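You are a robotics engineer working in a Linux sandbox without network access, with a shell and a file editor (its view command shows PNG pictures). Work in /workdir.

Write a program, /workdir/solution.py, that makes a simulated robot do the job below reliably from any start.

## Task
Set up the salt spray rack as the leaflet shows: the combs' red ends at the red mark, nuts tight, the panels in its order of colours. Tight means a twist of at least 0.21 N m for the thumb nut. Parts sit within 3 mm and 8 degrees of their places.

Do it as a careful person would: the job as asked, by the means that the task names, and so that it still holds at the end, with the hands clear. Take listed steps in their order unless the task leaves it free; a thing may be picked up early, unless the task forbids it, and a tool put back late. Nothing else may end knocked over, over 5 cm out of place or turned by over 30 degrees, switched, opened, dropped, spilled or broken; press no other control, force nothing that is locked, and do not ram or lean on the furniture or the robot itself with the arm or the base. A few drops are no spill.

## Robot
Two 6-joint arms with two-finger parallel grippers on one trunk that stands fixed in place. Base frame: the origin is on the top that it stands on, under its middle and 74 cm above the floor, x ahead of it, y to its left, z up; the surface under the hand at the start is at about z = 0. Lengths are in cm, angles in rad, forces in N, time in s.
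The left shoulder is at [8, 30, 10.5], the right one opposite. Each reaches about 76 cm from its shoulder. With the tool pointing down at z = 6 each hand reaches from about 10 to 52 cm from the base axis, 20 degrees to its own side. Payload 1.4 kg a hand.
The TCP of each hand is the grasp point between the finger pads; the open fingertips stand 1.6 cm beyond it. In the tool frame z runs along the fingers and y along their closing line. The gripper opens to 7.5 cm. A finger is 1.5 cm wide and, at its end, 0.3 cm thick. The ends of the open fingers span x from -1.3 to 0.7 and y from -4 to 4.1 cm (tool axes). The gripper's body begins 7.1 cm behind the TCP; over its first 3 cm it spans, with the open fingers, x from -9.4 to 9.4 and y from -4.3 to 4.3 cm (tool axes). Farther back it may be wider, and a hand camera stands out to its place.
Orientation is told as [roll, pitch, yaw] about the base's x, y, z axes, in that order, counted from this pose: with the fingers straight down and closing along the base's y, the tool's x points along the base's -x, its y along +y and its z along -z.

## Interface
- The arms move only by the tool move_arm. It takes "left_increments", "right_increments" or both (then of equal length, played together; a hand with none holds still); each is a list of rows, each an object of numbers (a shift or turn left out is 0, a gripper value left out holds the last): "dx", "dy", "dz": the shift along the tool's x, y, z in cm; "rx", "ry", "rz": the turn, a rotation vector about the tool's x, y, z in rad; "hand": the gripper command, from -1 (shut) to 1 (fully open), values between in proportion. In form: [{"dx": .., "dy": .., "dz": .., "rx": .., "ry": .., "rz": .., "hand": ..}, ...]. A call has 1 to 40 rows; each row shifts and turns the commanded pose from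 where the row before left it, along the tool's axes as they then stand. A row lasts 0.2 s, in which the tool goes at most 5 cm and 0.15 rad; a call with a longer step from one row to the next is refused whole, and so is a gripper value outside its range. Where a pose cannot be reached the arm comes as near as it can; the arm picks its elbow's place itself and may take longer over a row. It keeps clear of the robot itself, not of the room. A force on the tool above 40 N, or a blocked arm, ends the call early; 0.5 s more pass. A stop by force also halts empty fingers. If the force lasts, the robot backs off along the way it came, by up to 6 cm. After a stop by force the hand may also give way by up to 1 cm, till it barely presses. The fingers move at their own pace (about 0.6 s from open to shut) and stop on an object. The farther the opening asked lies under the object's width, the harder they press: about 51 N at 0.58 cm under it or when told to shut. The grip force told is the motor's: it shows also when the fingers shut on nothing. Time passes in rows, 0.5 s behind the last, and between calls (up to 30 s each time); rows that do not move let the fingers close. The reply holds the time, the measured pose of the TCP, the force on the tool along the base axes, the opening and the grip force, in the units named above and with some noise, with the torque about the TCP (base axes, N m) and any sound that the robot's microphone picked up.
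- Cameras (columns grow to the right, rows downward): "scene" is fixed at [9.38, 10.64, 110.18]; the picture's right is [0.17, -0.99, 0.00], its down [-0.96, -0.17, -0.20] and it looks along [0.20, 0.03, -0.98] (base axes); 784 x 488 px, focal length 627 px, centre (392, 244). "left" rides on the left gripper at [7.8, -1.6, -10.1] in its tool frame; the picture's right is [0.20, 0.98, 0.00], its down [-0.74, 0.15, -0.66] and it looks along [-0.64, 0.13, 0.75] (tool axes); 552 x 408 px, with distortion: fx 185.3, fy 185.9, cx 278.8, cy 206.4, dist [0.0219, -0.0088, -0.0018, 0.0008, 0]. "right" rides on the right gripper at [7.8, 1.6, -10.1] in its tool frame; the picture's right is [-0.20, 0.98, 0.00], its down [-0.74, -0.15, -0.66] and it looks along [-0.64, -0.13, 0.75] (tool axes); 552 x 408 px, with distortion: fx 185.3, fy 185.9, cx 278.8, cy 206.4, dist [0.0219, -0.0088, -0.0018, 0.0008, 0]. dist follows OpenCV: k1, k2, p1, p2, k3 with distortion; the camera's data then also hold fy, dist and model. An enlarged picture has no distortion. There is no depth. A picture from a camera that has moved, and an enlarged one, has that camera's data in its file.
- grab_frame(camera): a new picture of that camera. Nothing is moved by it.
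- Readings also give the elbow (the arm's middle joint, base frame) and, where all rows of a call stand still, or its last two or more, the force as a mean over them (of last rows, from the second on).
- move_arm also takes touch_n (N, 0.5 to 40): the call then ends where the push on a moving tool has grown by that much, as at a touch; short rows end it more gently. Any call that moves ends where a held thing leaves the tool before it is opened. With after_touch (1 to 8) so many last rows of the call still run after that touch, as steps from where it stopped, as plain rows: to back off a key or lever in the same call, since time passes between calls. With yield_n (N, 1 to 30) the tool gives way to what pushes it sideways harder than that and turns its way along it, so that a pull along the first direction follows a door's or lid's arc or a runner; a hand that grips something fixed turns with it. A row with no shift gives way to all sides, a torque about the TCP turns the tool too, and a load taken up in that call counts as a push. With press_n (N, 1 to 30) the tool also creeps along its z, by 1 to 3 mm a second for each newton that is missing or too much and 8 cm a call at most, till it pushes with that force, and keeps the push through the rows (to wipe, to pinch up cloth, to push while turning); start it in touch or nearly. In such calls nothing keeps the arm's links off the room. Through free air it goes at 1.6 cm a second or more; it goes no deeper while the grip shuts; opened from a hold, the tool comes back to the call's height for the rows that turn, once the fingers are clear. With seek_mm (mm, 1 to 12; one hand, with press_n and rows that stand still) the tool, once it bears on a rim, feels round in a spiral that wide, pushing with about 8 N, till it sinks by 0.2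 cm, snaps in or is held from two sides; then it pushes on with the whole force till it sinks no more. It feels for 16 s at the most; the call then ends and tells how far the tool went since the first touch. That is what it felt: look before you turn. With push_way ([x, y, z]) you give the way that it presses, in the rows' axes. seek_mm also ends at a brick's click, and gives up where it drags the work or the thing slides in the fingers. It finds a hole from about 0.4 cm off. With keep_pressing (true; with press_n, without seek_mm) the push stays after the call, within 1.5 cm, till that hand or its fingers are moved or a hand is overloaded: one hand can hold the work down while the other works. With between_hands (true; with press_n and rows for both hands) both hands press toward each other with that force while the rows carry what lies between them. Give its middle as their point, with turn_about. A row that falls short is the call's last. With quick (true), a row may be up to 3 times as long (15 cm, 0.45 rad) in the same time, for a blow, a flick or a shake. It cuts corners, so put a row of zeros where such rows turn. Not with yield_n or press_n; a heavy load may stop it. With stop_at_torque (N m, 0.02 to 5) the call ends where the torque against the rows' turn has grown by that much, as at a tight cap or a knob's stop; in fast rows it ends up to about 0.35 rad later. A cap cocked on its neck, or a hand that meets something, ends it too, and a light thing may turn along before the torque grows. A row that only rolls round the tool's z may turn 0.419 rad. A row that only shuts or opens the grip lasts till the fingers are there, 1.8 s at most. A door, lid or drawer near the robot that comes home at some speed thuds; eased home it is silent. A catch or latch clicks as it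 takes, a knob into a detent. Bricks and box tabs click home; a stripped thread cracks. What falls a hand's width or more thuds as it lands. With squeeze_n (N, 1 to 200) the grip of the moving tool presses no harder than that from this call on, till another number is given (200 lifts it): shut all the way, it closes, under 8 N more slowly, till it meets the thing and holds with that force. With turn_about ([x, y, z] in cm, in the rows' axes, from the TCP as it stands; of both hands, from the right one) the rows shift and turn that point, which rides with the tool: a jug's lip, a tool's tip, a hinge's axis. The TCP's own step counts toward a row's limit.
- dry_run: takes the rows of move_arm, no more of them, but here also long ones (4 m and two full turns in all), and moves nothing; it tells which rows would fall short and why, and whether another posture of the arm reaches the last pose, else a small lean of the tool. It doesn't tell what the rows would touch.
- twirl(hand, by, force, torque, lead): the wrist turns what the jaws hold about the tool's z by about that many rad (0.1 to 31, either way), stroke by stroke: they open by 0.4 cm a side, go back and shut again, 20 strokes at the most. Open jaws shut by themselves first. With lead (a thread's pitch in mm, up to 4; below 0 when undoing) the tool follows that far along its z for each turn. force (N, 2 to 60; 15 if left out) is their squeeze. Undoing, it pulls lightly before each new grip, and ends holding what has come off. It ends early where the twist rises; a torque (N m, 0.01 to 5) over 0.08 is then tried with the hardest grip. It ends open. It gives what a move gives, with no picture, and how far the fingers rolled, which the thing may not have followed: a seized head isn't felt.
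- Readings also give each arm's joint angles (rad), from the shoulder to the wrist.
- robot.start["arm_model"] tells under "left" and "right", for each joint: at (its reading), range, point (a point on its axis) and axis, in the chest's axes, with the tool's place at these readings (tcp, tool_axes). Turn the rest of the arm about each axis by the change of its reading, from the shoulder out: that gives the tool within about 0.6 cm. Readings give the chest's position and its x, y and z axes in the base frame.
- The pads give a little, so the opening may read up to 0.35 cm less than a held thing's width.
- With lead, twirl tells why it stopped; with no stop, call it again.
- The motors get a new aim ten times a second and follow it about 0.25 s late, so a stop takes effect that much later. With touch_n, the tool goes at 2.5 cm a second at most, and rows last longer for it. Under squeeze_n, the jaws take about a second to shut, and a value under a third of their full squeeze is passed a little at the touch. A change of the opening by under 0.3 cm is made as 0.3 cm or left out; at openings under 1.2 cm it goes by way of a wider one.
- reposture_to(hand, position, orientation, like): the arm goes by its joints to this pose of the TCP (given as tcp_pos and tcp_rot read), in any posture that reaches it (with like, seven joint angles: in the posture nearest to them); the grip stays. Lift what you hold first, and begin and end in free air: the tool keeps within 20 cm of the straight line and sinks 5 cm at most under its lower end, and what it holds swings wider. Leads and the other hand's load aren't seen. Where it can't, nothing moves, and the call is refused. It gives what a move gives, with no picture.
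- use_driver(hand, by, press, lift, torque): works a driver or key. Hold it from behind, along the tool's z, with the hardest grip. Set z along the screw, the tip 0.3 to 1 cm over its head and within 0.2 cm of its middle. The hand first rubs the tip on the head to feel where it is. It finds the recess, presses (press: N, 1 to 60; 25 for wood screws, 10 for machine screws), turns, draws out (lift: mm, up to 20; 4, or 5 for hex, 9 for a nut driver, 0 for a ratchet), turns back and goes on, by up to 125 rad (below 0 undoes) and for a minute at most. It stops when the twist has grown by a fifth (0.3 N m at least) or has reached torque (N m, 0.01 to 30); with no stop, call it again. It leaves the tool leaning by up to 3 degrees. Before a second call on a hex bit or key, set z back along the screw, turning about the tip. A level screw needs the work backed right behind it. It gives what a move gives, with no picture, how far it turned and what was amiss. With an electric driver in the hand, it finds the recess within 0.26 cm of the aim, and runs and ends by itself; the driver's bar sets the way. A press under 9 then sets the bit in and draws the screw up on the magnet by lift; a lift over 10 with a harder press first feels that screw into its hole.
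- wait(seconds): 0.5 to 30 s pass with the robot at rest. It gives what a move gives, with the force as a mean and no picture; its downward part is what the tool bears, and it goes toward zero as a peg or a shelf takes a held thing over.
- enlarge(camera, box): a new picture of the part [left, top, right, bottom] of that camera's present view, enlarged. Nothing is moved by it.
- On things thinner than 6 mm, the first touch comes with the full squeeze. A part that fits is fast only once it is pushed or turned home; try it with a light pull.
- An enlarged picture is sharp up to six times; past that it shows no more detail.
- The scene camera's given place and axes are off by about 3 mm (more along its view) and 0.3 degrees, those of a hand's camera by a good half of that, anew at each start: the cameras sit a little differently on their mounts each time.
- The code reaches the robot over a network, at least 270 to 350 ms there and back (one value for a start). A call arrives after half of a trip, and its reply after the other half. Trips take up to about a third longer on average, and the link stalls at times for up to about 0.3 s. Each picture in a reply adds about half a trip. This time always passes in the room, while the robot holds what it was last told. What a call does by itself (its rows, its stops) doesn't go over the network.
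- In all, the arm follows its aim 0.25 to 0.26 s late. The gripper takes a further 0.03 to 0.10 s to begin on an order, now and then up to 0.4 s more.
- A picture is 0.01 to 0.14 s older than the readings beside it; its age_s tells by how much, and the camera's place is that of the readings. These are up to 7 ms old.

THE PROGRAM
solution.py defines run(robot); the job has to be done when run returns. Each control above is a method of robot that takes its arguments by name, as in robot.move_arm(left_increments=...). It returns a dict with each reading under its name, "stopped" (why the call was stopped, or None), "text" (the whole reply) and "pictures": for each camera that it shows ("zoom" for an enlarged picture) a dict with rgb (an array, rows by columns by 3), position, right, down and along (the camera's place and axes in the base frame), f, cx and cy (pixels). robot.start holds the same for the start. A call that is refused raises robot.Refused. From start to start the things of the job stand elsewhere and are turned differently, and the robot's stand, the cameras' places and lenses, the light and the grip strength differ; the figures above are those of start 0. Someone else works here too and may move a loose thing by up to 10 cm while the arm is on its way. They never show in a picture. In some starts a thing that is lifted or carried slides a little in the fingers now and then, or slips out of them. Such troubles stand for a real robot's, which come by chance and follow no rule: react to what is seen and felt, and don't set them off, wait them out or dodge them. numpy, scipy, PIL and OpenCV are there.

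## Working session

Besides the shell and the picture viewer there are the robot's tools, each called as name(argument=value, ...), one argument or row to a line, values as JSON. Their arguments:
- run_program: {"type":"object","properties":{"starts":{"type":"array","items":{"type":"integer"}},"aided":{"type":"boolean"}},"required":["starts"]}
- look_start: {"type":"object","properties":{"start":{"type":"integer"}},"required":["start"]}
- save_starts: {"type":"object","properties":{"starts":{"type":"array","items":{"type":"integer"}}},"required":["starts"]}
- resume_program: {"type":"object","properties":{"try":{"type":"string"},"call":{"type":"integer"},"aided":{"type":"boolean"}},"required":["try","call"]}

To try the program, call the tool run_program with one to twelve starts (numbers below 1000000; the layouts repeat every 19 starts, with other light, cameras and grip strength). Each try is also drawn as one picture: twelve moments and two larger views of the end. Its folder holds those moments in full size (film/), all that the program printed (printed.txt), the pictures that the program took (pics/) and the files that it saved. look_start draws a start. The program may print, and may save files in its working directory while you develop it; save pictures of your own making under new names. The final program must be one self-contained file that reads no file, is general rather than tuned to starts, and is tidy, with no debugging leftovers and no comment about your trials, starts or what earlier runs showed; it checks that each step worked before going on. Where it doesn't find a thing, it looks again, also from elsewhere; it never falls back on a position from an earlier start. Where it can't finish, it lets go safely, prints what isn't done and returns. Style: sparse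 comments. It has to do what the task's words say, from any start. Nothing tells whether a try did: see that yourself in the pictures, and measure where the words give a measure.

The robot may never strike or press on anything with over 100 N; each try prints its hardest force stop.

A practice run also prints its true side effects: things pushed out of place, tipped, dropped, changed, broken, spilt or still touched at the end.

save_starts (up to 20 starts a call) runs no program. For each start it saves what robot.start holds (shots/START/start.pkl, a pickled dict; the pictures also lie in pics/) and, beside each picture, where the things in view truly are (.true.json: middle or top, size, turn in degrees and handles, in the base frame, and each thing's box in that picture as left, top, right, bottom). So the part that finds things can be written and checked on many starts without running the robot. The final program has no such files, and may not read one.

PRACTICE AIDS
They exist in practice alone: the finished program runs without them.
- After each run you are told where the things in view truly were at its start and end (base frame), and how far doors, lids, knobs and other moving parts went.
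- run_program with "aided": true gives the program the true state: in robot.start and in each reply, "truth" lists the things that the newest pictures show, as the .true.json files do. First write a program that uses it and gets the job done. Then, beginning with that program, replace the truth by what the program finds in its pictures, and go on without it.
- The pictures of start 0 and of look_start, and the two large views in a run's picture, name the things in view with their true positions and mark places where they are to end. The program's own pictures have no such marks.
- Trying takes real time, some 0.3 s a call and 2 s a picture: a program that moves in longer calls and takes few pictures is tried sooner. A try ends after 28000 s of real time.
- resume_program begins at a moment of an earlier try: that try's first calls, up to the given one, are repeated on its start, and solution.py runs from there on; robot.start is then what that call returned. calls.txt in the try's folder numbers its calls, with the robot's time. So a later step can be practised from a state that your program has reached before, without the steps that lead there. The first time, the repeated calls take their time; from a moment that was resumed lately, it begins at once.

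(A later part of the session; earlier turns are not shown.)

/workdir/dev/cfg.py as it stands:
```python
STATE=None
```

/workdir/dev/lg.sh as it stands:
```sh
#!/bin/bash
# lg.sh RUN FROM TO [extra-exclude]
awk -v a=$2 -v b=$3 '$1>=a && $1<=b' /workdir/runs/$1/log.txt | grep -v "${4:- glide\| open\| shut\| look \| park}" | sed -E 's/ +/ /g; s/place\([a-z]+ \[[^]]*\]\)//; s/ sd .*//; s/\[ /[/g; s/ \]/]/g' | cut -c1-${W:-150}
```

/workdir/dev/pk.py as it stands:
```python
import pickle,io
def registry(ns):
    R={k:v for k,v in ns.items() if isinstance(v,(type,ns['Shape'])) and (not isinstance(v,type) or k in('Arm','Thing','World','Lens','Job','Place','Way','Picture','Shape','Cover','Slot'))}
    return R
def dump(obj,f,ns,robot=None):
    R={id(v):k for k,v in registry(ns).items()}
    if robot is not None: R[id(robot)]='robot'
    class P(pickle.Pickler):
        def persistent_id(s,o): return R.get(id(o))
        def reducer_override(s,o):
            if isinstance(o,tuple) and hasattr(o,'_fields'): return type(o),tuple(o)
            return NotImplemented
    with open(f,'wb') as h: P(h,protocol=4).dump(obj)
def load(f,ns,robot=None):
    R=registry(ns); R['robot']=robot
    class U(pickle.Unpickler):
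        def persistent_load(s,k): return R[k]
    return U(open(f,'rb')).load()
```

```bash
cd /workdir/dev; W=130 ./lg.sh 034_start21 1231 1412 ' glide\| open\| shut\| look \| park\| settle' | head -90
```

```text
1231 1799s = watch True [-0.08 -0. 0.01] [-0.12 2.32 -0.11]
1231 1799s deliver* [cylinder5 cylinder6] 
1231 1799s plan cylinder5 [0.86 way(0.5 left f37 t0 o4.9) [[0. 0. 0.]]]
1231 1799s plan cylinder6 [1.05 way(0.5 left f36 t19 o4.9) [[0. 0. 0.]]]
1231 1799s pick* cylinder5 way(0.5 left f37 t0 o4.9)
1231 1799s grasp cylinder5 way(0.5 left f37 t0 o4.9)
1234 1806s travel left [17.22 23.8 14.25] [-25. -30. 31. -10. 6. 26.]
1246 1822s check_hold left
1247 1822s plan cylinder5 [0.28 way(0.0 left f37 t0 o0.0) [[0. 0. 0.]]]
1247 1822s insert* cylinder5  [0. 0. 0.]
1247 1822s bring left cylinder5  [0. 0. 0.]
1249 1829s travel left [38.12 38.59 13.32] [15. 14. -4. -20. 5. 17.]
1251 1829s = watch True [0.02 -0.11 4.37] [-0.23 -0.33 0.]
1253 1834s enter left cylinder5  .
1254 1834s = watch True [-0.08 -0.01 1.04] [0.09 -0.06 0.]
1263 1846s touch -0.11 [0.02 -0. 0.42] [-0.46 -0.01 0.] aim [0. 0. 0.]
1271 1856s touch -0.12 [-0.02 0.02 0.41] [-0.52 0.21 0.] aim [-0.02 0.02 -0.05]
1275 1859s touch -0.14 [-0.03 0.06 0.39] [-0.62 0.28 -0.] aim [-0.04 0.04 -0.07]
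1278 1861s = watch True [-0.11 0.04 0.6] [-0.17 0.14 0.]
1281 1865s = watch True [0.07 0.19 0.78] [0.37 -0.07 0.]
1284 1869s touch -0.14 [-0.06 0.11 0.39] [-0.52 -0.03 0.] aim [0.01 0.11 -0.09]
1292 1879s touch -0.16 [-0.2 0.04 0.36] [-0.75 -0.12 0.] aim [-0.21 0.07 -0.09]
1300 1889s touch -0.14 [-0.02 -0.03 0.38] [-0.68 -0.21 0.] aim [-0.03 -0.01 -0.1]
1303 1890s = watch True [0.03 0.11 0.6] [0.2 -0.09 -0.]
1309 1899s = watch True [0.01 0.34 0.78] [0.83 -0.07 -0.]
1310 1901s touch -0.15 [0.04 0.27 0.39] [-0.18 -0.28 -0.] aim [-0.01 0.19 -0.1]
1318 1911s touch -0.17 [-0.02 -0.03 0.35] [-0.7 -0.18 -0.] aim [-0.03 -0. -0.1]
1324 1918s touch -0.16 [-0.06 0.08 0.37] [-0.63 0.07 0.] aim [-0.06 0.14 -0.1]
1327 1920s = watch True [-0.23 0.16 0.65] [-0.04 0.21 -0.]
1333 1929s = watch True [0.08 0.14 0.75] [0.47 -0.04 -0.]
1337 1934s touch -0.17 [0.13 0.1 0.37] [-0.29 -0.04 0.] aim [0.06 0.02 -0.1]
1343 1941s touch -0.14 [-0.08 -0.24 0.39] [-0.52 -0.18 0.] aim [-0.09 -0.19 -0.1]
1348 1946s touch -0.17 [-0.18 0.09 0.38] [0.02 -0. 0.] aim [-0.1 0.12 -0.1]
1350 1948s enter TROUBLE the cylinder does not go into its place
1350 1948s draw_out left cylinder5  1.20
1352 1950s insert TROUBLE the cylinder does not go into its place
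1352 1950s recover
1353 1951s plan cylinder5 [0.43 way(0.0 left f37 t0 o0.0) [[0. 0. 0.]]]
1353 1951s insert* cylinder5  [0. 0. 0.]
1353 1951s bring left cylinder5  [0. 0. 0.]
1355 1953s travel left [38.35 38.58 13.25] [14. 14. -4. -20. 5. 17.]
1357 1953s = watch True [-0.08 -0.19 4.38] [-0.61 -0.22 0.]
1359 1958s enter left cylinder5  .
1360 1958s = watch True [-0.15 0.21 1.25] [0.43 0.02 0.]
1369 1971s = watch True [0.06 0.04 0.81] [0.26 0.09 -0.]
1379 1985s touch -0.13 [0.05 -0.01 0.4] [-0.53 0.04 0.] aim [0. 0. 0.]
1388 1996s touch -0.13 [-0.02 0.04 0.4] [-0.54 0.06 -0.] aim [-0.02 0.02 -0.05]
1398 2010s touch -0.14 [-0.01 0.08 0.39] [-0.57 -0.04 0.] aim [0.03 0.04 -0.07]
1401 2012s = watch True [0.04 0.14 0.66] [-0.02 -0.01 -0.]
1405 2017s touch -0.66 [-0.09 -0.01 -0.17] [-1.34 -0.22 -0.] aim [-0.07 0.08 -0.09]
1405 2017s push_home left cylinder5  .
1408 2019s = watch True [-0.04 -0.03 -0.07] [-0.29 -0.62 0.]
1408 2019s leave left cylinder5 
1409 2021s let_go left cylinder5
```

```bash
cd /workdir; grep -n "def make_base" -A42 src/p2_shapes.py | head -80; grep -n "CYLINDER\b" src/p2_shapes.py; grep -n "def make_cylinder" -A16 src/p2_shapes.py;  grep -n "def make_funnel" -A16 src/p2_shapes.py
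```

```text
78:def make_base():
79-    s = Shape("base")
80-    s.solid(np.vstack([box(-16.2, 16.2, -8.5, 8.5, 0.22, PLATE - 0.22), box(-15.98, 15.98, -8.28, 8.28, 0, PLATE)]),
81-            SOLID, crease=-1)
82-    s.outline(rectangle(-15.3, -11.7, 1.5, 3.1, PLATE), RED)
83-    for y in GROOVES:
84-        s.outline(rectangle(-15.14, 15.14, y - 0.74, y + 0.74, PLATE + 0.5))
85-        s.solid(box(-15.35, 15.35, y - 0.955, y + 0.955, PLATE, PLATE + 0.5), PLAIN)
86-    for k in (-1, 1):
87-        for r, inside in ((2.28, DARKER), (2.63, LIGHTER)):
88-            s.outline(circle(r, PLATE + 0.53, (k * RING_X, RING_Y)), inside)
89-        s.solid(lathe([(2.6, PLATE), (2.6, PLATE + 0.25)], (k * RING_X, RING_Y), 12))
90-        s.solid(lathe([(0.39, PLATE), (0.39, STUD_TOP - 0.12), (0.29, STUD_TOP)], (k * STUD_X, STUD_Y), 16), WHITE,
91-                crease=-1, above=PLATE + 0.1)
92-    s.anchor, s.colour, s.pitch = np.array([-13.5, 2.3, PLATE]), RED, 4 * DEG
93-    s.spot(grid(np.linspace(-15, 15, 8), np.linspace(-7.5, 7.5, 4), [PLATE]), SOLID, 0.7)
94-    s.spot(grid((-14.5, -13.5, -12.5), [2.3], [PLATE]), RED, 0.3)
95-    s.spot(np.vstack([grid(np.linspace(-15, 15, 6), (-10, 10), [0.5]), grid((-17.7, 17.7), (-6, 0, 6), [0.5])]),
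96-           SOLID, -0.6)
97-    return s
98-
99-
100-def make_comb():
101-    s = Shape("comb", 2)
102-    profile = [(-15, 0), (-15, 1), (-11.6, 1), (-11.6, 3.2)]
103-    for x in SLOTS:
104-        mouth, throat = x + 2.4 * np.tan(LEAN), x + 2.0 * np.tan(LEAN)
105-        profile += [(mouth - 0.35, 3.2), (throat - 0.15, 2.8), (x - 0.15, 0.8), (x + 0.15, 0.8), (throat + 0.15, 2.8),
106-                    (mouth + 0.35, 3.2)]
107-    P = np.array([(x, 0, z) for x, z in profile + [(11.6, 3.2), (11.6, 1), (15, 1), (15, 0)]], float)
108-    across = np.array([0, 0.6, 0])
109-    normals = np.cross(unit(np.roll(P, -1, 0) - P), [0, 1, 0])
110-    for a, b, n, before in zip(P, np.roll(P, -1, 0), normals, np.roll(normals, 1, 0)):
111-        in_slot = max(abs(a[0]), abs(b[0])) < 11 and min(a[2], b[2]) < 3
112-        colour = RED if max(a[0], b[0]) < -9.4 and min(a[2], b[2]) > 0.9 else WHITE if min(a[2], b[2]) > 0.9 else PLAIN
113-        for k in (-1, 1):
114-            s.edge(a + k * across, b + k * across, n, k * unit(across), 1, PLAIN if in_slot else colour, -n - k * across)
115-        if abs(a[0]) > 11 or a[2] > 3:
116-            s.edge(a - across, a + across, n, before, 1, PLAIN, -n - before)
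117-    s.solid(box(-15, 15, -0.6, 0.6, 0, 1))
118-    s.solid(box(-11.6, 11.6, -0.6, 0.6, 0, 3.2))
119-    s.anchor, s.colour, s.pitch = np.array([-10.6, 0, 2.6]), RED, 1.5 * DEG
120-    s.spot(np.array([(-14, 0, 0.9), (-12.7, 0, 0.9), (-10.6, 0, 2.2), (-10.6, 0, 3.1)]), RED, 0.35)
275:BASE, COMB, BAR, NUT, CYLINDER, FUNNEL = make_base(), make_comb(), make_bar(), make_nut(), make_cylinder(), make_funnel()
280:         CYLINDER: shift([-RING_X, RING_X], RING_Y, PLATE), FUNNEL: shift([-RING_X, RING_X], RING_Y, PLATE + 5.68)}
160:def make_cylinder():
161-    s = Shape("cylinder", 2)
162-    s.solid(lathe([(2.2, 0), (2.2, 0.6), (2.1, 0.7)]), BLUE, crease=-1)
163-    s.solid(lathe([(1.45, 0.7), (1.45, 10)]), SOLID, above=1)
164-    s.outline(circle(1.25, 10), DARKER)
165-    s.outline(circle(1.45, 0.71))
166-    s.anchor, s.colour, s.pitch, s.round = np.array([0, 0, 0.4]), BLUE, 10 * DEG, True
167-    s.spot(circle(1.8, 0.4, n=10), BLUE, 0.8)
168-    s.spot(grid([0], [0], np.linspace(3, 9.5, 5)), SOLID, 0.3)
169-    s.spot(circle(3.6, 0.4, n=10), BLUE, -0.7)
170-    s.ball(circle(1.75, 0.42, n=14), 0.5)
171-    s.ball(grid([0], [0], np.linspace(1.6, 8.8, 7)), 1.6)
172-    s.rests += [shift(z=2.195) @ rx(np.pi / 2 + np.arctan(0.75 / 9.4))]
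173-    return s
174-
175-
176-def make_funnel():
176:def make_funnel():
177-    s = Shape("funnel", 2)
178-    s.solid(lathe([(0.43, 3.0), (2.9, 7.0), (2.9, 7.8)]), ORANGE, crease=-1, above=3.1)
179-    s.solid(lathe([(0.35, 0), (0.43, 3.0)], n=16), ORANGE, crease=-1)
180-    s.anchor, s.colour, s.pitch, s.round = np.array([0, 0, 6.3]), ORANGE, 10 * DEG, True
181-    s.spot(lathe([(2.5, 7.4), (1.5, 5.3)], n=8), ORANGE, 0.75)
182-    s.spot(grid([0], [0], (0.5, 1.5, 2.5, 3.5)), ORANGE, 0.25)
183-    s.spot(np.vstack([lathe([(4.2, 7.6), (3.4, 3.0)], n=8)]), ORANGE, -0.6)
184-    s.ball(circle(2.35, 7.3, n=14), 0.65)
185-    s.ball(np.array([(0, 0, 5.9)]), 1.9)
186-    s.ball(np.array([(0, 0, 4.3)]), 1.1)
187-    s.ball(grid([0], [0], np.linspace(0.4, 3, 5)), 0.45)
188-    s.rests += [shift(z=0.33) @ rx(np.pi / 2 - np.arctan(2.55 / 7)), shift(z=7.8) @ rx(np.pi)]
189-    s.lift = 0.4
190-    return s
191-
192-
```

```bash
cd /workdir/dev; grep -l "seek_mm\|press_n" *.py; grep -n "seek_mm" *.py | cut -c1-220 | head; cat e23.py; for r in 21 23 28; do echo == $r; awk '/deliver\* \[cyl/{f=1} /deliver\* \[fun/{f=0} f' ../runs/034_start$r/log.txt | grep "touch\|enter left\|enter right" | awk '{printf "%s ", ($3=="touch")?$4:"\n"}'; echo; done
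```

```text
e14.py
e14.py:8:    r = _R.move_arm(left_increments=[{'dx': 0.0}] * 3, press_n=8, seek_mm=4, push_way=way); arm.read(r)
STATE = None
exec(open('/workdir/dev/cfg.py').read())
def run(robot):
    job = begin(robot, STATE)
    n = [0]; rec = Job.recover
    def recover(self):
        n[0] += 1
        if n[0] > 3: raise SystemExit
        rec(self)
    Job.recover = recover
    try:
        for shape in (CYLINDER, FUNNEL): job.fit_all(shape)
        job.inspect(); job.stand_down()
    except SystemExit: print('exit', _R.n)
    except Trouble as e: print('gave up', e, _R.n)
    save(f'st/job{_R.n}.pkl')
== 21

 -0.11 -0.12 -0.14 -0.14 -0.16 -0.14 -0.15 -0.17 -0.16 -0.17 -0.14 -0.17 
 -0.13 -0.13 -0.14 -0.66 
 -0.06 -0.09 -0.09 -0.12 -0.17 -0.14 -0.17 -0.17 -0.15 -0.15 -0.17 -0.24 
 -0.05 -0.06 -0.06 -0.13 -0.13 -0.14 -0.15 -0.16 -0.16 -0.16 -0.20 -0.22 
 -0.15 -0.18 -0.18 -0.15 -0.14 -0.13 -0.15 -0.14 -0.14 -0.17 -0.21 -0.17 
 -0.44 
== 23

 -0.07 -0.02 -0.09 -0.53 
 -0.19 -0.16 -0.11 -0.21 -0.31 -0.22 -0.21 -0.21 -0.08 -0.18 -0.11 -0.20 
 -0.20 -0.19 -0.21 -0.18 -0.11 -0.20 -0.09 -0.17 -0.17 -0.26 -0.24 -0.28 
 -0.70 
== 28

 -0.12 -0.08 -0.10 -0.09 -0.09 -0.10 -0.12 -0.10 -0.09 -0.04 -0.06 -0.06 
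 -0.44 
 -0.39 
```

```bash
cd /workdir/dev; W=130 ./lg.sh 034_start23 1713 1990 ' open\| shut\| look \| park\| settle' | head -100
```

```text
1713 2458s = watch True [0.03 0.43 -0.15] [3.05 -0.14 0.]
1713 2458s deliver* [funnel4] 
1713 2458s plan funnel4 [2.10 way(0.9 right f45 t18 o7.5) [[0. 0. 0.]]]
1713 2458s pick* funnel4 way(0.9 right f45 t18 o7.5)
1715 2462s travel left [23.43 30.33 24.] [0. -29. 9. -8. -0. -0.]
1715 2462s grasp funnel4 way(0.9 right f45 t18 o7.5)
1718 2470s travel right [43.57 -24.43 9.7] [-19. 43. -4. -8. 63. -52.]
1722 2475s glide right [43.37 -21.32 8.05] [-15. 41. 3. -19. 66. -60.]
1725 2478s glide right [43.52 -19.84 7.47] [-12. 39. 6. -24. 67. -65.]
1729 2485s glide right [43.51 -19.88 10.59] [-12. 37. 3. -17. 67. -64.]
1729 2485s check_hold right
1730 2485s plan funnel4 [1.69 way(0.0 right f45 t0 o0.0) [[0. 0. 0.]]]
1730 2485s insert* funnel4  [0. 0. 0.]
1730 2485s bring right funnel4  [0. 0. 0.]
1732 2490s travel right [36.92 14.43 23.56] [36. 48. -44. -23. 77. -106.]
1734 2490s = watch True [0.19 0.32 9.31] [1.31 -0.86 0.]
1736 2496s glide right [36.76 14.53 19.24] [36. 46. -29. -39. 78. -110.]
1736 2496s enter right funnel4  .
1737 2496s = watch True [-0.08 0.19 4.62] [0.09 -0.44 0.]
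1744 2505s touch -0.04 [-0.16 -0.05 4.35] [0.41 -0.49 0.] aim [0. 0. 0.]
1752 2514s touch -0.09 [0.07 -0.09 4.31] [-0.4 0.06 0.] aim [-0.01 -0.01 -0.02]
1757 2520s touch -0.11 [-0.14 0.12 4.29] [0.51 0.16 -0.] aim [-0.05 0.05 -0.06]
1760 2522s = watch True [-0.22 0.04 4.68] [0.78 0.38 0.]
1762 2526s touch -0.15 [0.12 -0.14 4.25] [0.05 -0.21 0.] aim [-0.01 -0.11 -0.08]
1766 2530s touch -0.25 [-0.07 0.05 4.15] [0.44 0.07 0.] aim [0.13 -0.02 -0.09]
1766 2530s push_home right funnel4  .
1768 2533s glide right [36.59 14.49 18.8] [36. 47. -28. -40. 79. -108.]
1769 2533s = watch True [-0.34 -0.08 4.43] [-0.03 1.95 -0.]
1770 2536s glide right [36.52 14.48 18.8] [36. 47. -28. -39. 79. -108.]
1771 2536s = watch True [-0.37 -0.06 4.48] [-0.1 2.43 -0.]
1771 2536s draw_out right funnel4  0.50
1773 2538s glide right [36.48 14.44 19.27] [36. 47. -28. -39. 79. -108.]
1773 2538s enter right funnel4  .
1774 2538s = watch True [-0.32 -0.13 4.72] [-0.28 2.27 0.]
1777 2543s touch -0.06 [-0.03 0.01 4.33] [-0.65 0.08 0.] aim [0. 0. 0.]
1781 2546s touch -0.08 [0.02 -0.17 4.32] [-0.79 0.23 0.] aim [-0.01 -0.01 -0.03]
1787 2554s touch 0.02 [-0.14 0.05 4.42] [0.09 0.11 -0.] aim [-0.02 0. -0.05]
1790 2556s = watch True [-0.16 0.07 4.53] [0.21 0.02 0.]
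1792 2559s touch -0.17 [-0.21 0.17 4.23] [0.14 0.02 -0.] aim [-0.06 0.01 -0.02]
1792 2559s push_home right funnel4  .
1793 2561s glide right [36.69 14.6 18.71] [36. 47. -29. -40. 78. -108.]
1794 2561s = watch True [-0.37 0.23 4.49] [0.84 2.22 -0.]
1795 2564s glide right [36.52 14.54 18.9] [36. 47. -29. -39. 78. -108.]
1796 2564s = watch True [-0.31 0.19 4.5] [0.82 2.16 0.]
1796 2564s draw_out right funnel4  0.50
1798 2567s glide right [36.79 14.47 19.26] [36. 47. -29. -40. 78. -109.]
1798 2567s enter right funnel4  .
1799 2567s = watch True [-0.38 0.18 4.57] [0.46 1.93 0.]
1805 2575s touch -0.18 [-0.17 0.09 4.22] [0. 0.05 0.] aim [0. 0. 0.]
1805 2575s push_home right funnel4  .
1806 2577s glide right [36.58 14.54 18.77] [36. 47. -29. -39. 78. -108.]
1807 2577s = watch True [-0.41 -0.04 4.46] [0.83 1.73 -0.]
1808 2580s glide right [36.51 14.46 18.88] [36. 47. -29. -38. 78. -107.]
1809 2580s = watch True [-0.36 -0.09 4.46] [0.35 1.61 0.]
1809 2580s draw_out right funnel4  0.50
1810 2582s glide right [36.44 14.61 19.45] [36. 47. -30. -37. 78. -108.]
1810 2582s draw_out right funnel4  1.20
1811 2584s glide right [36.38 14.57 19.67] [36. 47. -30. -36. 78. -108.]
1811 2584s insert TROUBLE the funnel does not go down in its place
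1811 2584s recover
1812 2585s plan funnel4 [1.90 way(0.0 right f45 t0 o0.0) [[0. 0. 0.]]]
1812 2585s insert* funnel4  [0. 0. 0.]
1812 2585s bring right funnel4  [0. 0. 0.]
1814 2588s travel right [36.53 14.5 23.04] [36. 47. -40. -26. 77. -107.]
1816 2588s = watch True [-0.1 -0.19 8.49] [0.51 -0.46 -0.]
1818 2593s glide right [36.57 14.75 19.43] [36. 47. -31. -36. 77. -109.]
1818 2593s enter right funnel4  .
1819 2593s = watch True [-0.22 -0. 4.87] [-0.13 -0.61 -0.]
1822 2598s touch -0.19 [-0.11 -0.11 4.2] [-0.15 -0.71 0.] aim [0. 0. 0.]
1822 2598s push_home right funnel4  .
1824 2600s glide right [36.49 14.57 18.97] [36. 46. -28. -40. 78. -109.]
1825 2600s = watch True [-0.3 -0.1 4.45] [-0.2 1.63 -0.]
1827 2604s glide right [36.28 14.51 18.67] [36. 47. -28. -39. 78. -108.]
1828 2604s = watch True [-0.33 -0.16 4.45] [0.37 2.11 -0.]
1828 2604s draw_out right funnel4  0.50
1829 2606s glide right [36.36 14.43 19.23] [36. 46. -28. -39. 78. -108.]
1829 2606s enter right funnel4  .
1830 2606s = watch True [-0.29 -0.21 4.56] [0.07 1.91 -0.]
1833 2612s touch -0.24 [0.08 -0.04 4.15] [-0.34 -0.65 0.] aim [0. 0. 0.]
1833 2612s push_home right funnel4  .
1834 2614s glide right [36.39 14.25 18.69] [36. 46. -28. -39. 78. -107.]
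1835 2614s = watch True [-0.13 -0.26 4.36] [-0.13 2.53 -0.]
1837 2617s glide right [36.29 14.25 18.79] [36. 47. -28. -37. 78. -107.]
1838 2617s = watch True [-0.05 -0.3 4.36] [-0.63 1.8 -0.]
1838 2617s draw_out right funnel4  0.50
1840 2620s glide right [36.34 14.26 19.05] [36. 46. -28. -38. 78. -107.]
1840 2620s enter right funnel4  .
1841 2620s = watch True [-0.07 -0.34 4.39] [-0.68 1.72 0.]
1845 2626s touch -0.05 [0.06 0.1 4.34] [0.54 -0.54 0.] aim [0. 0. 0.]
1850 2632s touch -0.36 [-0.02 0.19 4.04] [0.21 0.05 -0.] aim [-0.01 -0.01 -0.03]
1850 2632s push_home right funnel4  .
1851 2634s glide right [36.5 14.42 18.61] [36. 46. -29. -38. 77. -107.]
1852 2634s = watch True [-0.17 -0.05 4.39] [0.46 1.51 -0.]
1853 2637s glide right [36.54 14.35 18.75] [36. 47. -29. -37. 77. -107.]
1854 2637s = watch True [-0.17 -0.06 4.43] [0.51 1.47 0.]
1854 2637s draw_out right funnel4  0.50
1856 2640s glide right [36.39 14.33 19.33] [36. 46. -29. -36. 77. -107.]
1856 2640s draw_out right funnel4  1.20
1857 2642s glide right [36.35 14.22 19.51] [36. 46. -30. -35. 77. -107.]
1857 2642s insert TROUBLE the funnel does not go down in its place
```

```bash
cd /workdir/dev; export OMP_NUM_THREADS=1 OPENBLAS_NUM_THREADS=1; cat lk.py; cat e14.py; W=130 ./lg.sh 034_start23 1857 1990 ' open\| shut\| look \| park\| settle\|glide' | tail -42; python lk.py 034_start23 1733 1769 1771r 1828
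```

```text
from viz import *
import pk,json,os
def state(run,n):
    j=pk.load(f'../runs/{run}/st/look{n}.pkl',vars(TT)); j.world.P=j.world.P.astype(float); return j
def data(run,n):
    L=sorted(glob.glob(f'../runs/{run}/pics/*.json')); base=int(open(f'../runs/{run}/calls.txt').readline().split()[0])
    looks=sorted(int(f.split('look')[-1][:-4]) for f in glob.glob(f'../runs/{run}/st/look*.pkl'))
    L=[f for f in L if not f.split('/')[-1].startswith('000')]; L.sort(key=lambda f:int(f.split('/')[-1].split('_')[0]))
    f=L[len(L)-len(looks)+looks.index(n)]; d=json.load(open(f)); d['rgb']=cv2.imread(f[:-4]+'png')[:,:,::-1].copy(); return d
def picture(run,n):
    j=state(run,n); w=j.world; d=data(run,n)
    eye=min(w.cameras.values(),key=lambda c:norm((c.lens.given if c.parent is None else c.parent.tool(c.parent.q)@c.mount)[:3,3]-d['position']))
    p=Picture(d,eye)
    if eye.parent: eye.parent.note(eye.parent.q,p.given@inv(eye.mount))
    w.age(); return j,p
if __name__=='__main__':
    ims=[]; run=sys.argv[1]
    for a in sys.argv[2:]:
        raw=a.endswith('r'); n=int(a.rstrip('rb')); j,p=picture(run,n)
        if not raw and not a.endswith('b'): j.world.review(p)
        im=overlay(j.world,p,552/p.size[0]) if not raw else cv2.resize(p.rgb,None,fx=552/p.size[0],fy=552/p.size[0]); cv2.putText(im,a,(4,16),0,0.6,(255,255,0),2); ims.append(im)
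    tile(ims,2)
def run(robot):
    job = begin(robot, '/workdir/runs/018_start4/st/look152.pkl')
    arm = [a for a in job.arms if a.held][0]; bar = arm.held
    place = Place(job.base, SEATS[BAR][0], 2.5)
    job.watch(arm, bar, place)
    job.glide(arm, [shift(z=-0.55) @ arm.true_tool()], 0.3); job.watch(arm, bar, place)
    way = (-arm.true_tool()[2, :3]).tolist()
    r = _R.move_arm(left_increments=[{'dx': 0.0}] * 3, press_n=8, seek_mm=4, push_way=way); arm.read(r)
    print(r['text']); log(arm.true_tool(), (arm.q / DEG).round())
    job.world.loosen(bar, job.world.slack(bar))
    job.watch(arm, bar, place)
    print([ (t['name'], t.get('middle')) for t in _R.truth if 'bar' in t['name'] or 'base' in t['name']])
1907 2699s = watch True [-0.16 -0.28 4.65] [-0.12 1.11 0.]
1910 2704s touch 0.13 [0.01 0.09 4.53] [0.25 0.23 -0.] aim [0. 0. 0.]
1914 2708s touch -0.20 [0.05 0.12 4.2] [-0.04 0.09 -0.] aim [0.02 0.02 0.07]
1914 2708s push_home right funnel4  .
1916 2710s = watch True [-0.04 -0.01 4.44] [0.55 0.75 0.]
1918 2713s = watch True [-0.09 0.02 4.47] [0.87 1.15 -0.]
1918 2713s draw_out right funnel4  0.50
1920 2716s draw_out right funnel4  1.20
1921 2718s insert TROUBLE the funnel does not go down in its place
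1921 2718s recover
1922 2719s insert* funnel4  [0. 0. 0.]
1922 2719s bring right funnel4  [0. 0. 0.]
1924 2725s travel right [34.48 -24.19 16.53] [-27. 13. 29. -12. 71. -56.]
1926 2725s = watch True [0.17 -0.07 7.89] [-1.04 -1.22 0.]
1928 2730s enter right funnel4  .
1929 2730s = watch True [-0.1 -0.14 4.51] [-0.85 0.5 -0.]
1932 2734s touch 0.16 [0.19 -0.15 3.95] [0.5 -1.67 -0.] aim [0. 0. 0.]
1936 2738s touch -0.67 [-0.04 0.15 3.12] [1.11 -0.34 -0.] aim [-0.03 -0. 0.07]
1936 2738s push_home right funnel4  .
1942 2745s = watch True [-0.54 0.18 0.24] [1.72 4.93 -0.]
1945 2748s = watch True [0.03 0.09 0.05] [1.58 0.47 0.]
1945 2748s leave right funnel4 
1946 2750s let_go right funnel4
1950 2755s = watch True [0.29 0.11 -0.08] [1.21 -3.62 -0.]
1950 2755s plan funnel4 [2.65 way(1.0 right f45 t0 o7.5) [[0. 0. 0.]]]
1950 2755s pick* funnel4 way(1.0 right f45 t0 o7.5)
1950 2755s grasp funnel4 way(1.0 right f45 t0 o7.5)
1953 2759s travel right [32.87 -30.63 11.14] [-40. 26. 26. -8. 61. -41.]
1963 2774s check_hold right
1964 2774s plan funnel4 [1.57 way(0.0 right f45 t0 o0.0) [[0. 0. 0.]]]
1964 2774s insert* funnel4  [0. 0. 0.]
1964 2774s bring right funnel4  [0. 0. 0.]
1966 2780s travel right [36.73 14.36 23.73] [36. 49. -46. -20. 75. -105.]
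1968 2780s = watch True [-0.01 -0.13 9.27] [0.37 0.08 -0.]
1970 2785s enter right funnel4  .
1971 2785s = watch True [0.02 -0.01 5.93] [0.13 -0.43 0.]
1976 2791s = watch True [-0.14 -0.28 4.73] [0.05 0.15 -0.]
1982 2801s touch -0.72 [0.13 -0.16 3.67] [-1.25 -0.44 0.] aim [0. 0. 0.]
1982 2801s push_home right funnel4  .
1989 2808s = watch True [0.02 -0.06 0.12] [0.28 0.34 0.]
1989 2808s leave right funnel4 
1990 2810s let_go right funnel4
```

View /workdir/dev/../view/s.png

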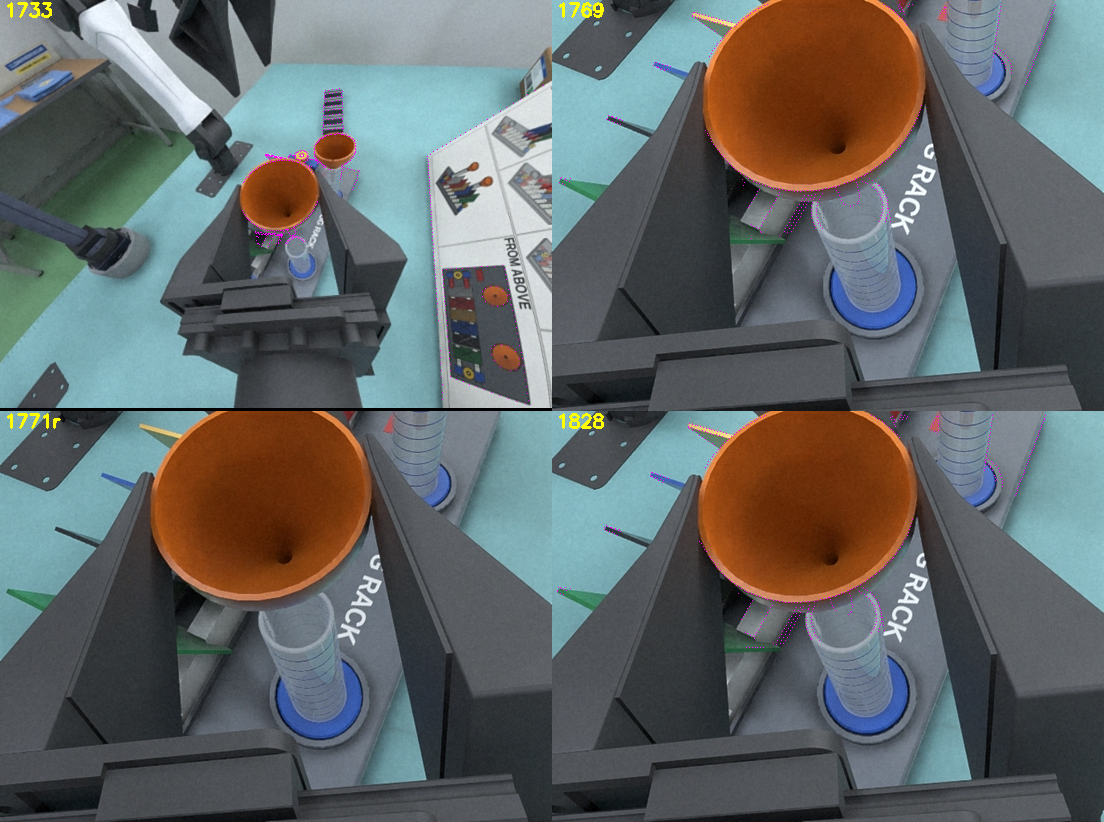

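```bash
cd /workdir; sed -n 1,77p src/p2_shapes.py; sed -n 120,159p src/p2_shapes.py; sed -n 192,286p src/p2_shapes.py
```

```text
# ---------------------------------------------------------------- shapes

LIGHTER, DARKER, PLAIN, SOLID, WHITE, DARK, RED, BLUE, YELLOW, ORANGE, PAINT = range(-2, 9)
PLATE = 1.4
GROOVES = (-1.5, -5.9)
STUD_X, STUD_Y, STUD_TOP = 13.8, -3.7, 4.9
RING_X, RING_Y = 7.5, 5.1
LEAN = 20 * DEG
SLOTS = -10.0 + 3.5 * np.arange(6)
BLOCK_SLOTS = -10.0 + 4.0 * np.arange(6)
PAGE = shift(z=0.3) @ rx(60 * DEG)


def box(x0, x1, y0, y1, z0, z1):
    return np.array(list(itertools.product((x0, x1), (y0, y1), (z0, z1))), float)


def rectangle(x0, x1, y0, y1, z):
    return np.array([(x0, y0, z), (x1, y0, z), (x1, y1, z), (x0, y1, z)], float)


def circle(r, z, centre=(0, 0), n=32):
    t = np.arange(n) * 2 * np.pi / n
    r = r * (1 + 3.3 / n ** 2)
    return np.c_[centre[0] + r * np.cos(t), centre[1] + r * np.sin(t), np.full(n, z)]


def lathe(profile, centre=(0, 0), n=32):
    return np.vstack([circle(r, z, centre, n) for r, z in profile])


def grid(xs, ys, zs):
    return np.array(list(itertools.product(xs, ys, zs)), float)


class Shape:
    """Convex solids for contact and occlusion, edges for fitting, coloured spots for finding."""

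    def __init__(self, name, count=1):
        self.name, self.count = name, count
        self.solids, self.corners = [], []
        self.edges, self.spots, self.balls = np.zeros((0, 17)), np.zeros((0, 5)), np.zeros((0, 4))
        self.round, self.lift, self.patches = False, 0.015, []
        self.rests = [np.eye(4)]
        self.twins = [np.eye(4)]

    @property
    def feet(self):
        corners = np.vstack(self.corners)
        return corners[corners[:, 2] < corners[:, 2].min() + 0.01]

    def edge(self, a, b, n1, n2, crease, colour, inward):
        self.edges = np.vstack([self.edges, np.r_[a, b, n1, n2, crease, colour, inward]])

    def solid(self, V, colour=None, crease=0.9, above=-9.0):
        hull = ConvexHull(V)
        self.solids.append(np.unique(hull.equations.round(4), axis=0))
        self.corners.append(V[hull.vertices])
        for f, neighbours in enumerate(hull.neighbors if colour is not None else []):
            for k, g in enumerate(neighbours):
                n1, n2 = hull.equations[[f, g], :3]
                a, b = V[np.delete(hull.simplices[f], k)]
                if g > f and n1 @ n2 < 0.9999 and max(a[2], b[2]) > above:
                    self.edge(a, b, n1, n2, n1 @ n2 < crease, colour, -n1 - n2)

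    def outline(self, P, colour=PLAIN, normal=UP):
        for a, b in zip(P, np.roll(P, -1, 0)):
            self.edge(a, b, normal, np.zeros(3), 1, colour, P.mean(0) - (a + b) / 2)

    def spot(self, P, colour, weight):
        self.spots = np.vstack([self.spots, np.c_[P, np.full(len(P), colour), np.full(len(P), weight / len(P))]])

    def ball(self, P, radius):
        self.balls = np.vstack([self.balls, np.c_[P, np.full(len(P), radius)]])


    s.spot(np.array([(-14, 0, 0.9), (-12.7, 0, 0.9), (-10.6, 0, 2.2), (-10.6, 0, 3.1)]), RED, 0.35)
    s.spot(np.vstack([grid(SLOTS + 2.6, [0], [3.2]), [(13.5, 0, 1)]]), WHITE, 0.35)
    s.spot(grid(np.linspace(-8, 14, 8), [0], [0.9]), SOLID, 0.3)
    s.spot(grid(np.linspace(-12, 12, 7), (-3.5, 3.5), [1.6]), WHITE, -0.4)
    s.spot(np.array([(-17, 0, 1), (-11, -3.5, 1.6), (-11, 3.5, 1.6), (-6, 0, 2)]), RED, -0.3)
    s.ball(grid(np.linspace(-14.5, 14.5, 30), [0], [0.55]), 0.6)
    s.ball(grid(np.linspace(-11, 11, 23), [0], [2.6]), 0.7)
    s.rests += [shift(z=0.6) @ rx(k * np.pi / 2) for k in (-1, 1)]
    return s


def make_bar():
    s = Shape("bar", 2)
    s.solid(box(-0.98, 0.98, -3.58, 3.58, -0.48, 0.48), BLUE)
    for k in (-1, 1):
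        s.outline(circle(0.467, 0.5 * k, n=16), normal=k * UP)
    s.anchor, s.colour, s.pitch = np.zeros(3), BLUE, 10 * DEG
    s.spot(grid((-0.6, 0.6), (-3.1, -1.2, 1.2, 3.1), [0.2]), BLUE, 1)
    s.spot(np.vstack([grid((-2.2, 2.2), (-3, -1, 1, 3), [0]), grid([0], (-4.8, 4.8), [0])]), BLUE, -0.8)
    s.ball(grid((-0.5, 0.5), np.linspace(-3.1, 3.1, 8), [0]), 0.55)
    s.rests = [shift(z=0.5), shift(z=1.0) @ ry(np.pi / 2)]
    s.twins = [np.eye(4), rx(np.pi), ry(np.pi), rz(np.pi)]
    return s


def make_nut():
    s = Shape("nut", 2)
    s.solid(lathe([(1.4, 0.6), (1.4, 1.6)]), YELLOW)
    s.solid(lathe([(0.9, 0), (0.9, 0.6)]), YELLOW)
    s.outline(circle(0.43, 1.6, n=16))
    s.outline(circle(0.43, 0, n=16), normal=-UP)
    s.anchor, s.colour, s.pitch, s.round = np.array([0, 0, 1.1]), YELLOW, 20 * DEG, True
    s.spot(lathe([(1.0, 0.9), (1.0, 1.4)], n=6), YELLOW, 1)
    s.spot(circle(2.8, 1.0, n=8), YELLOW, -0.9)
    s.ball(circle(0.85, 1.1, n=8), 0.6)
    s.ball(circle(0.5, 0.4, n=5), 0.42)
    s.rests += [shift(z=1.6) @ rx(np.pi), shift(z=1.4) @ rx(np.pi / 2)]
    return s



def make_panel():
    s = Shape("panel", 6)
    s.solid(box(-0.1, 0.1, -3.5, 3.5, 0, 10), SOLID)
    s.anchor, s.colour, s.pitch = np.array([0, 0, 5.0]), SOLID, 8 * DEG
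    s.spot(grid([0], (-3, -1, 1, 3), np.linspace(0.5, 9.5, 5)), SOLID, 1)
    s.spot(np.vstack([grid([0], (-4.3, 4.3), (1, 4, 6, 9)), grid([0], (-2, 2), (-0.8, 10.8))]), SOLID, -0.8)
    s.ball(grid([0], np.linspace(-3.25, 3.25, 8), np.linspace(0.25, 9.75, 11)), 0.3)
    s.rests = [shift(z=0.1) @ ry(np.pi / 2)]
    s.twins = [np.eye(4), rz(np.pi)]
    s.patches = [grid([0], np.linspace(-3, 3, 9), np.linspace(3.5, 9.4, 9))]
    return s


def make_block(filled=()):
    s = Shape("block")
    s.solid(box(-11.5, 11.5, -2.5, 2.5, 0, 0.6), SOLID, above=0.1)
    for x in BLOCK_SLOTS:
        s.solid(box(x - 0.93, x + 0.93, -2.5, 2.5, 0, 2.6), PLAIN, above=1)
    s.anchor, s.colour, s.pitch = np.array([-10, 0, 2.0]), SOLID, 4 * DEG
    s.spot(grid(np.linspace(-11, 11, 8), (-1.8, 1.8), [0.8]), SOLID, 0.4 if filled else 1)
    s.spot(np.vstack([grid(BLOCK_SLOTS, (-5, 5), [0.5]), grid((-13.5, 13.5), (-2, 2), [0.5])]), SOLID, -0.3 if filled else -0.8)
    for x in filled:
        s.solid(box(x - 0.1, x + 0.1, -3.5, 3.5, 0.6, 10.6), SOLID)
        s.spot(grid([x], (-2.7, 0, 2.7), (6, 9.7)), PAINT, 0.5 / len(filled))
        s.spot(grid([x], (-2.7, 0, 2.7), (6, 9.7)), SOLID, 0.4 / len(filled))
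        s.spot(grid([x], (-5, 5), [10]), SOLID, -0.25 / len(filled))
    if len(filled) == len(BLOCK_SLOTS):
        s.anchor, s.colour = np.array([-10, 0, 8.0]), PAINT
    return s


def make_stand():
    s = Shape("stand")
    s.solid(box(-7, 7, -2.5, 2.5, 0, 0.8), SOLID)
    for x in (-4.5, 4.5):
        s.solid(lathe([(1.2, 0.8), (1.2, 4.8)], (x, 0), 20), PLAIN, above=1)
        s.outline(circle(0.92, 4.8, (x, 0), 20), DARK)
    s.anchor, s.colour, s.pitch = np.array([0, 0, 0.8]), SOLID, 8 * DEG
    s.spot(grid(np.linspace(-6.4, 6.4, 6), (-1.9, 1.9), [0.6]), SOLID, 0.75)
    s.spot(grid((-4.5, 4.5), [0], [4.8]), DARK, 0.25)
    s.spot(np.vstack([grid((-6, -2, 2, 6), (-3.9, 3.9), [0.4]), grid((-8.4, 8.4), (-1.5, 1.5), [0.4])]), SOLID, -0.8)
    return s


def make_leaflet():
    s = Shape("leaflet")
    facing = PAGE[:3, 2]
    s.solid(np.vstack([apply(PAGE, box(-21, 21, 0, 29.7, -0.3, -0.05)), rectangle(-21, 21, 0.3, 15, 0)]))
    s.outline(apply(PAGE, rectangle(-21, 21, 0, 29.7, 0)), WHITE, facing)
    s.outline(apply(PAGE, rectangle(3.5, 16.5, 1.07, 7.82, 0)), DARK, facing)
    for u in (7.0, 13.0):
        s.outline(apply(PAGE, circle(1.13, 0, (u, 6.47), 16)), ORANGE, facing)
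    s.anchor, s.colour, s.pitch = apply(PAGE, np.array([[7.0, 6.47, 0]]))[0], ORANGE, 3 * DEG
    s.spot(apply(PAGE, grid((7, 13), [6.47], [0])), ORANGE, 0.4)
    s.spot(apply(PAGE, grid((4.3, 10, 15.7), (5, 7.2), [0])), DARK, 0.3)
    s.spot(apply(PAGE, grid((-17, -2, 1.7, 18.5), (2, 7), [0])), WHITE, 0.3)
    s.spot(apply(PAGE, grid((-23, 23), (2, 8), [0])), WHITE, -0.2)
    s.patches = [apply(PAGE, grid(u + np.linspace(-0.25, 0.35, 4), np.linspace(1.8, 4.15, 9), [0]))
                 for u in 6.7 + 1.41 * np.arange(6)]
    return s


def make_finger():
    """One finger, its pad in the plane y = 0; rows hold z, back x, front x and thickness."""
    s = Shape("finger")
    rows = [(1.65, -0.8, 0.7, 0.3), (0.7, -1.5, 0.75, 0.5), (-0.3, -2.3, 0.8, 0.75), (-1.5, -3.4, 0.9, 1.1),
            (-2.8, -4.5, 1.0, 1.6), (-4.3, -6.5, 1.1, 2.0), (-5.6, -10, 1.2, 2.4)]
    s.solid(np.vstack([box(x0, x1, 0, t, z, z) for z, x0, x1, t in rows]))
    for z, x0, x1, t in rows:
        r = t / 2
        xs = np.linspace(x0 + r, x1 - r, int((x1 - x0) / max(0.55, 1.5 * r)) + 1)
        s.ball(grid(xs, [r], [min(z, 1.65 - r)]), r)
    return s


def make_palm():
    s = Shape("palm")
    s.solid(box(-9.6, 1.2, -4.4, 4.4, -8.8, -5.8))
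    s.solid(lathe([(3.0, -8.8), (3.0, -19)], (-4.4, 0), 12))
    return s


BASE, COMB, BAR, NUT, CYLINDER, FUNNEL = make_base(), make_comb(), make_bar(), make_nut(), make_cylinder(), make_funnel()
PANEL, BLOCK, STAND, LEAFLET, FINGER, PALM = make_panel(), make_block(), make_stand(), make_leaflet(), make_finger(), make_palm()
MIRROR = np.diag([1.0, -1, 1, 1])
SEATS = {COMB: shift(0, GROOVES, PLATE), BAR: shift([-STUD_X, STUD_X], STUD_Y, PLATE + 1.5),
         NUT: shift([-STUD_X, STUD_X], STUD_Y, STUD_TOP - 0.8),
         CYLINDER: shift([-RING_X, RING_X], RING_Y, PLATE), FUNNEL: shift([-RING_X, RING_X], RING_Y, PLATE + 5.68)}


def line_of_balls(link, a, b, n, radius):
    return np.c_[np.linspace(a, b, n), np.full(n, radius), np.full(n, link)]
```

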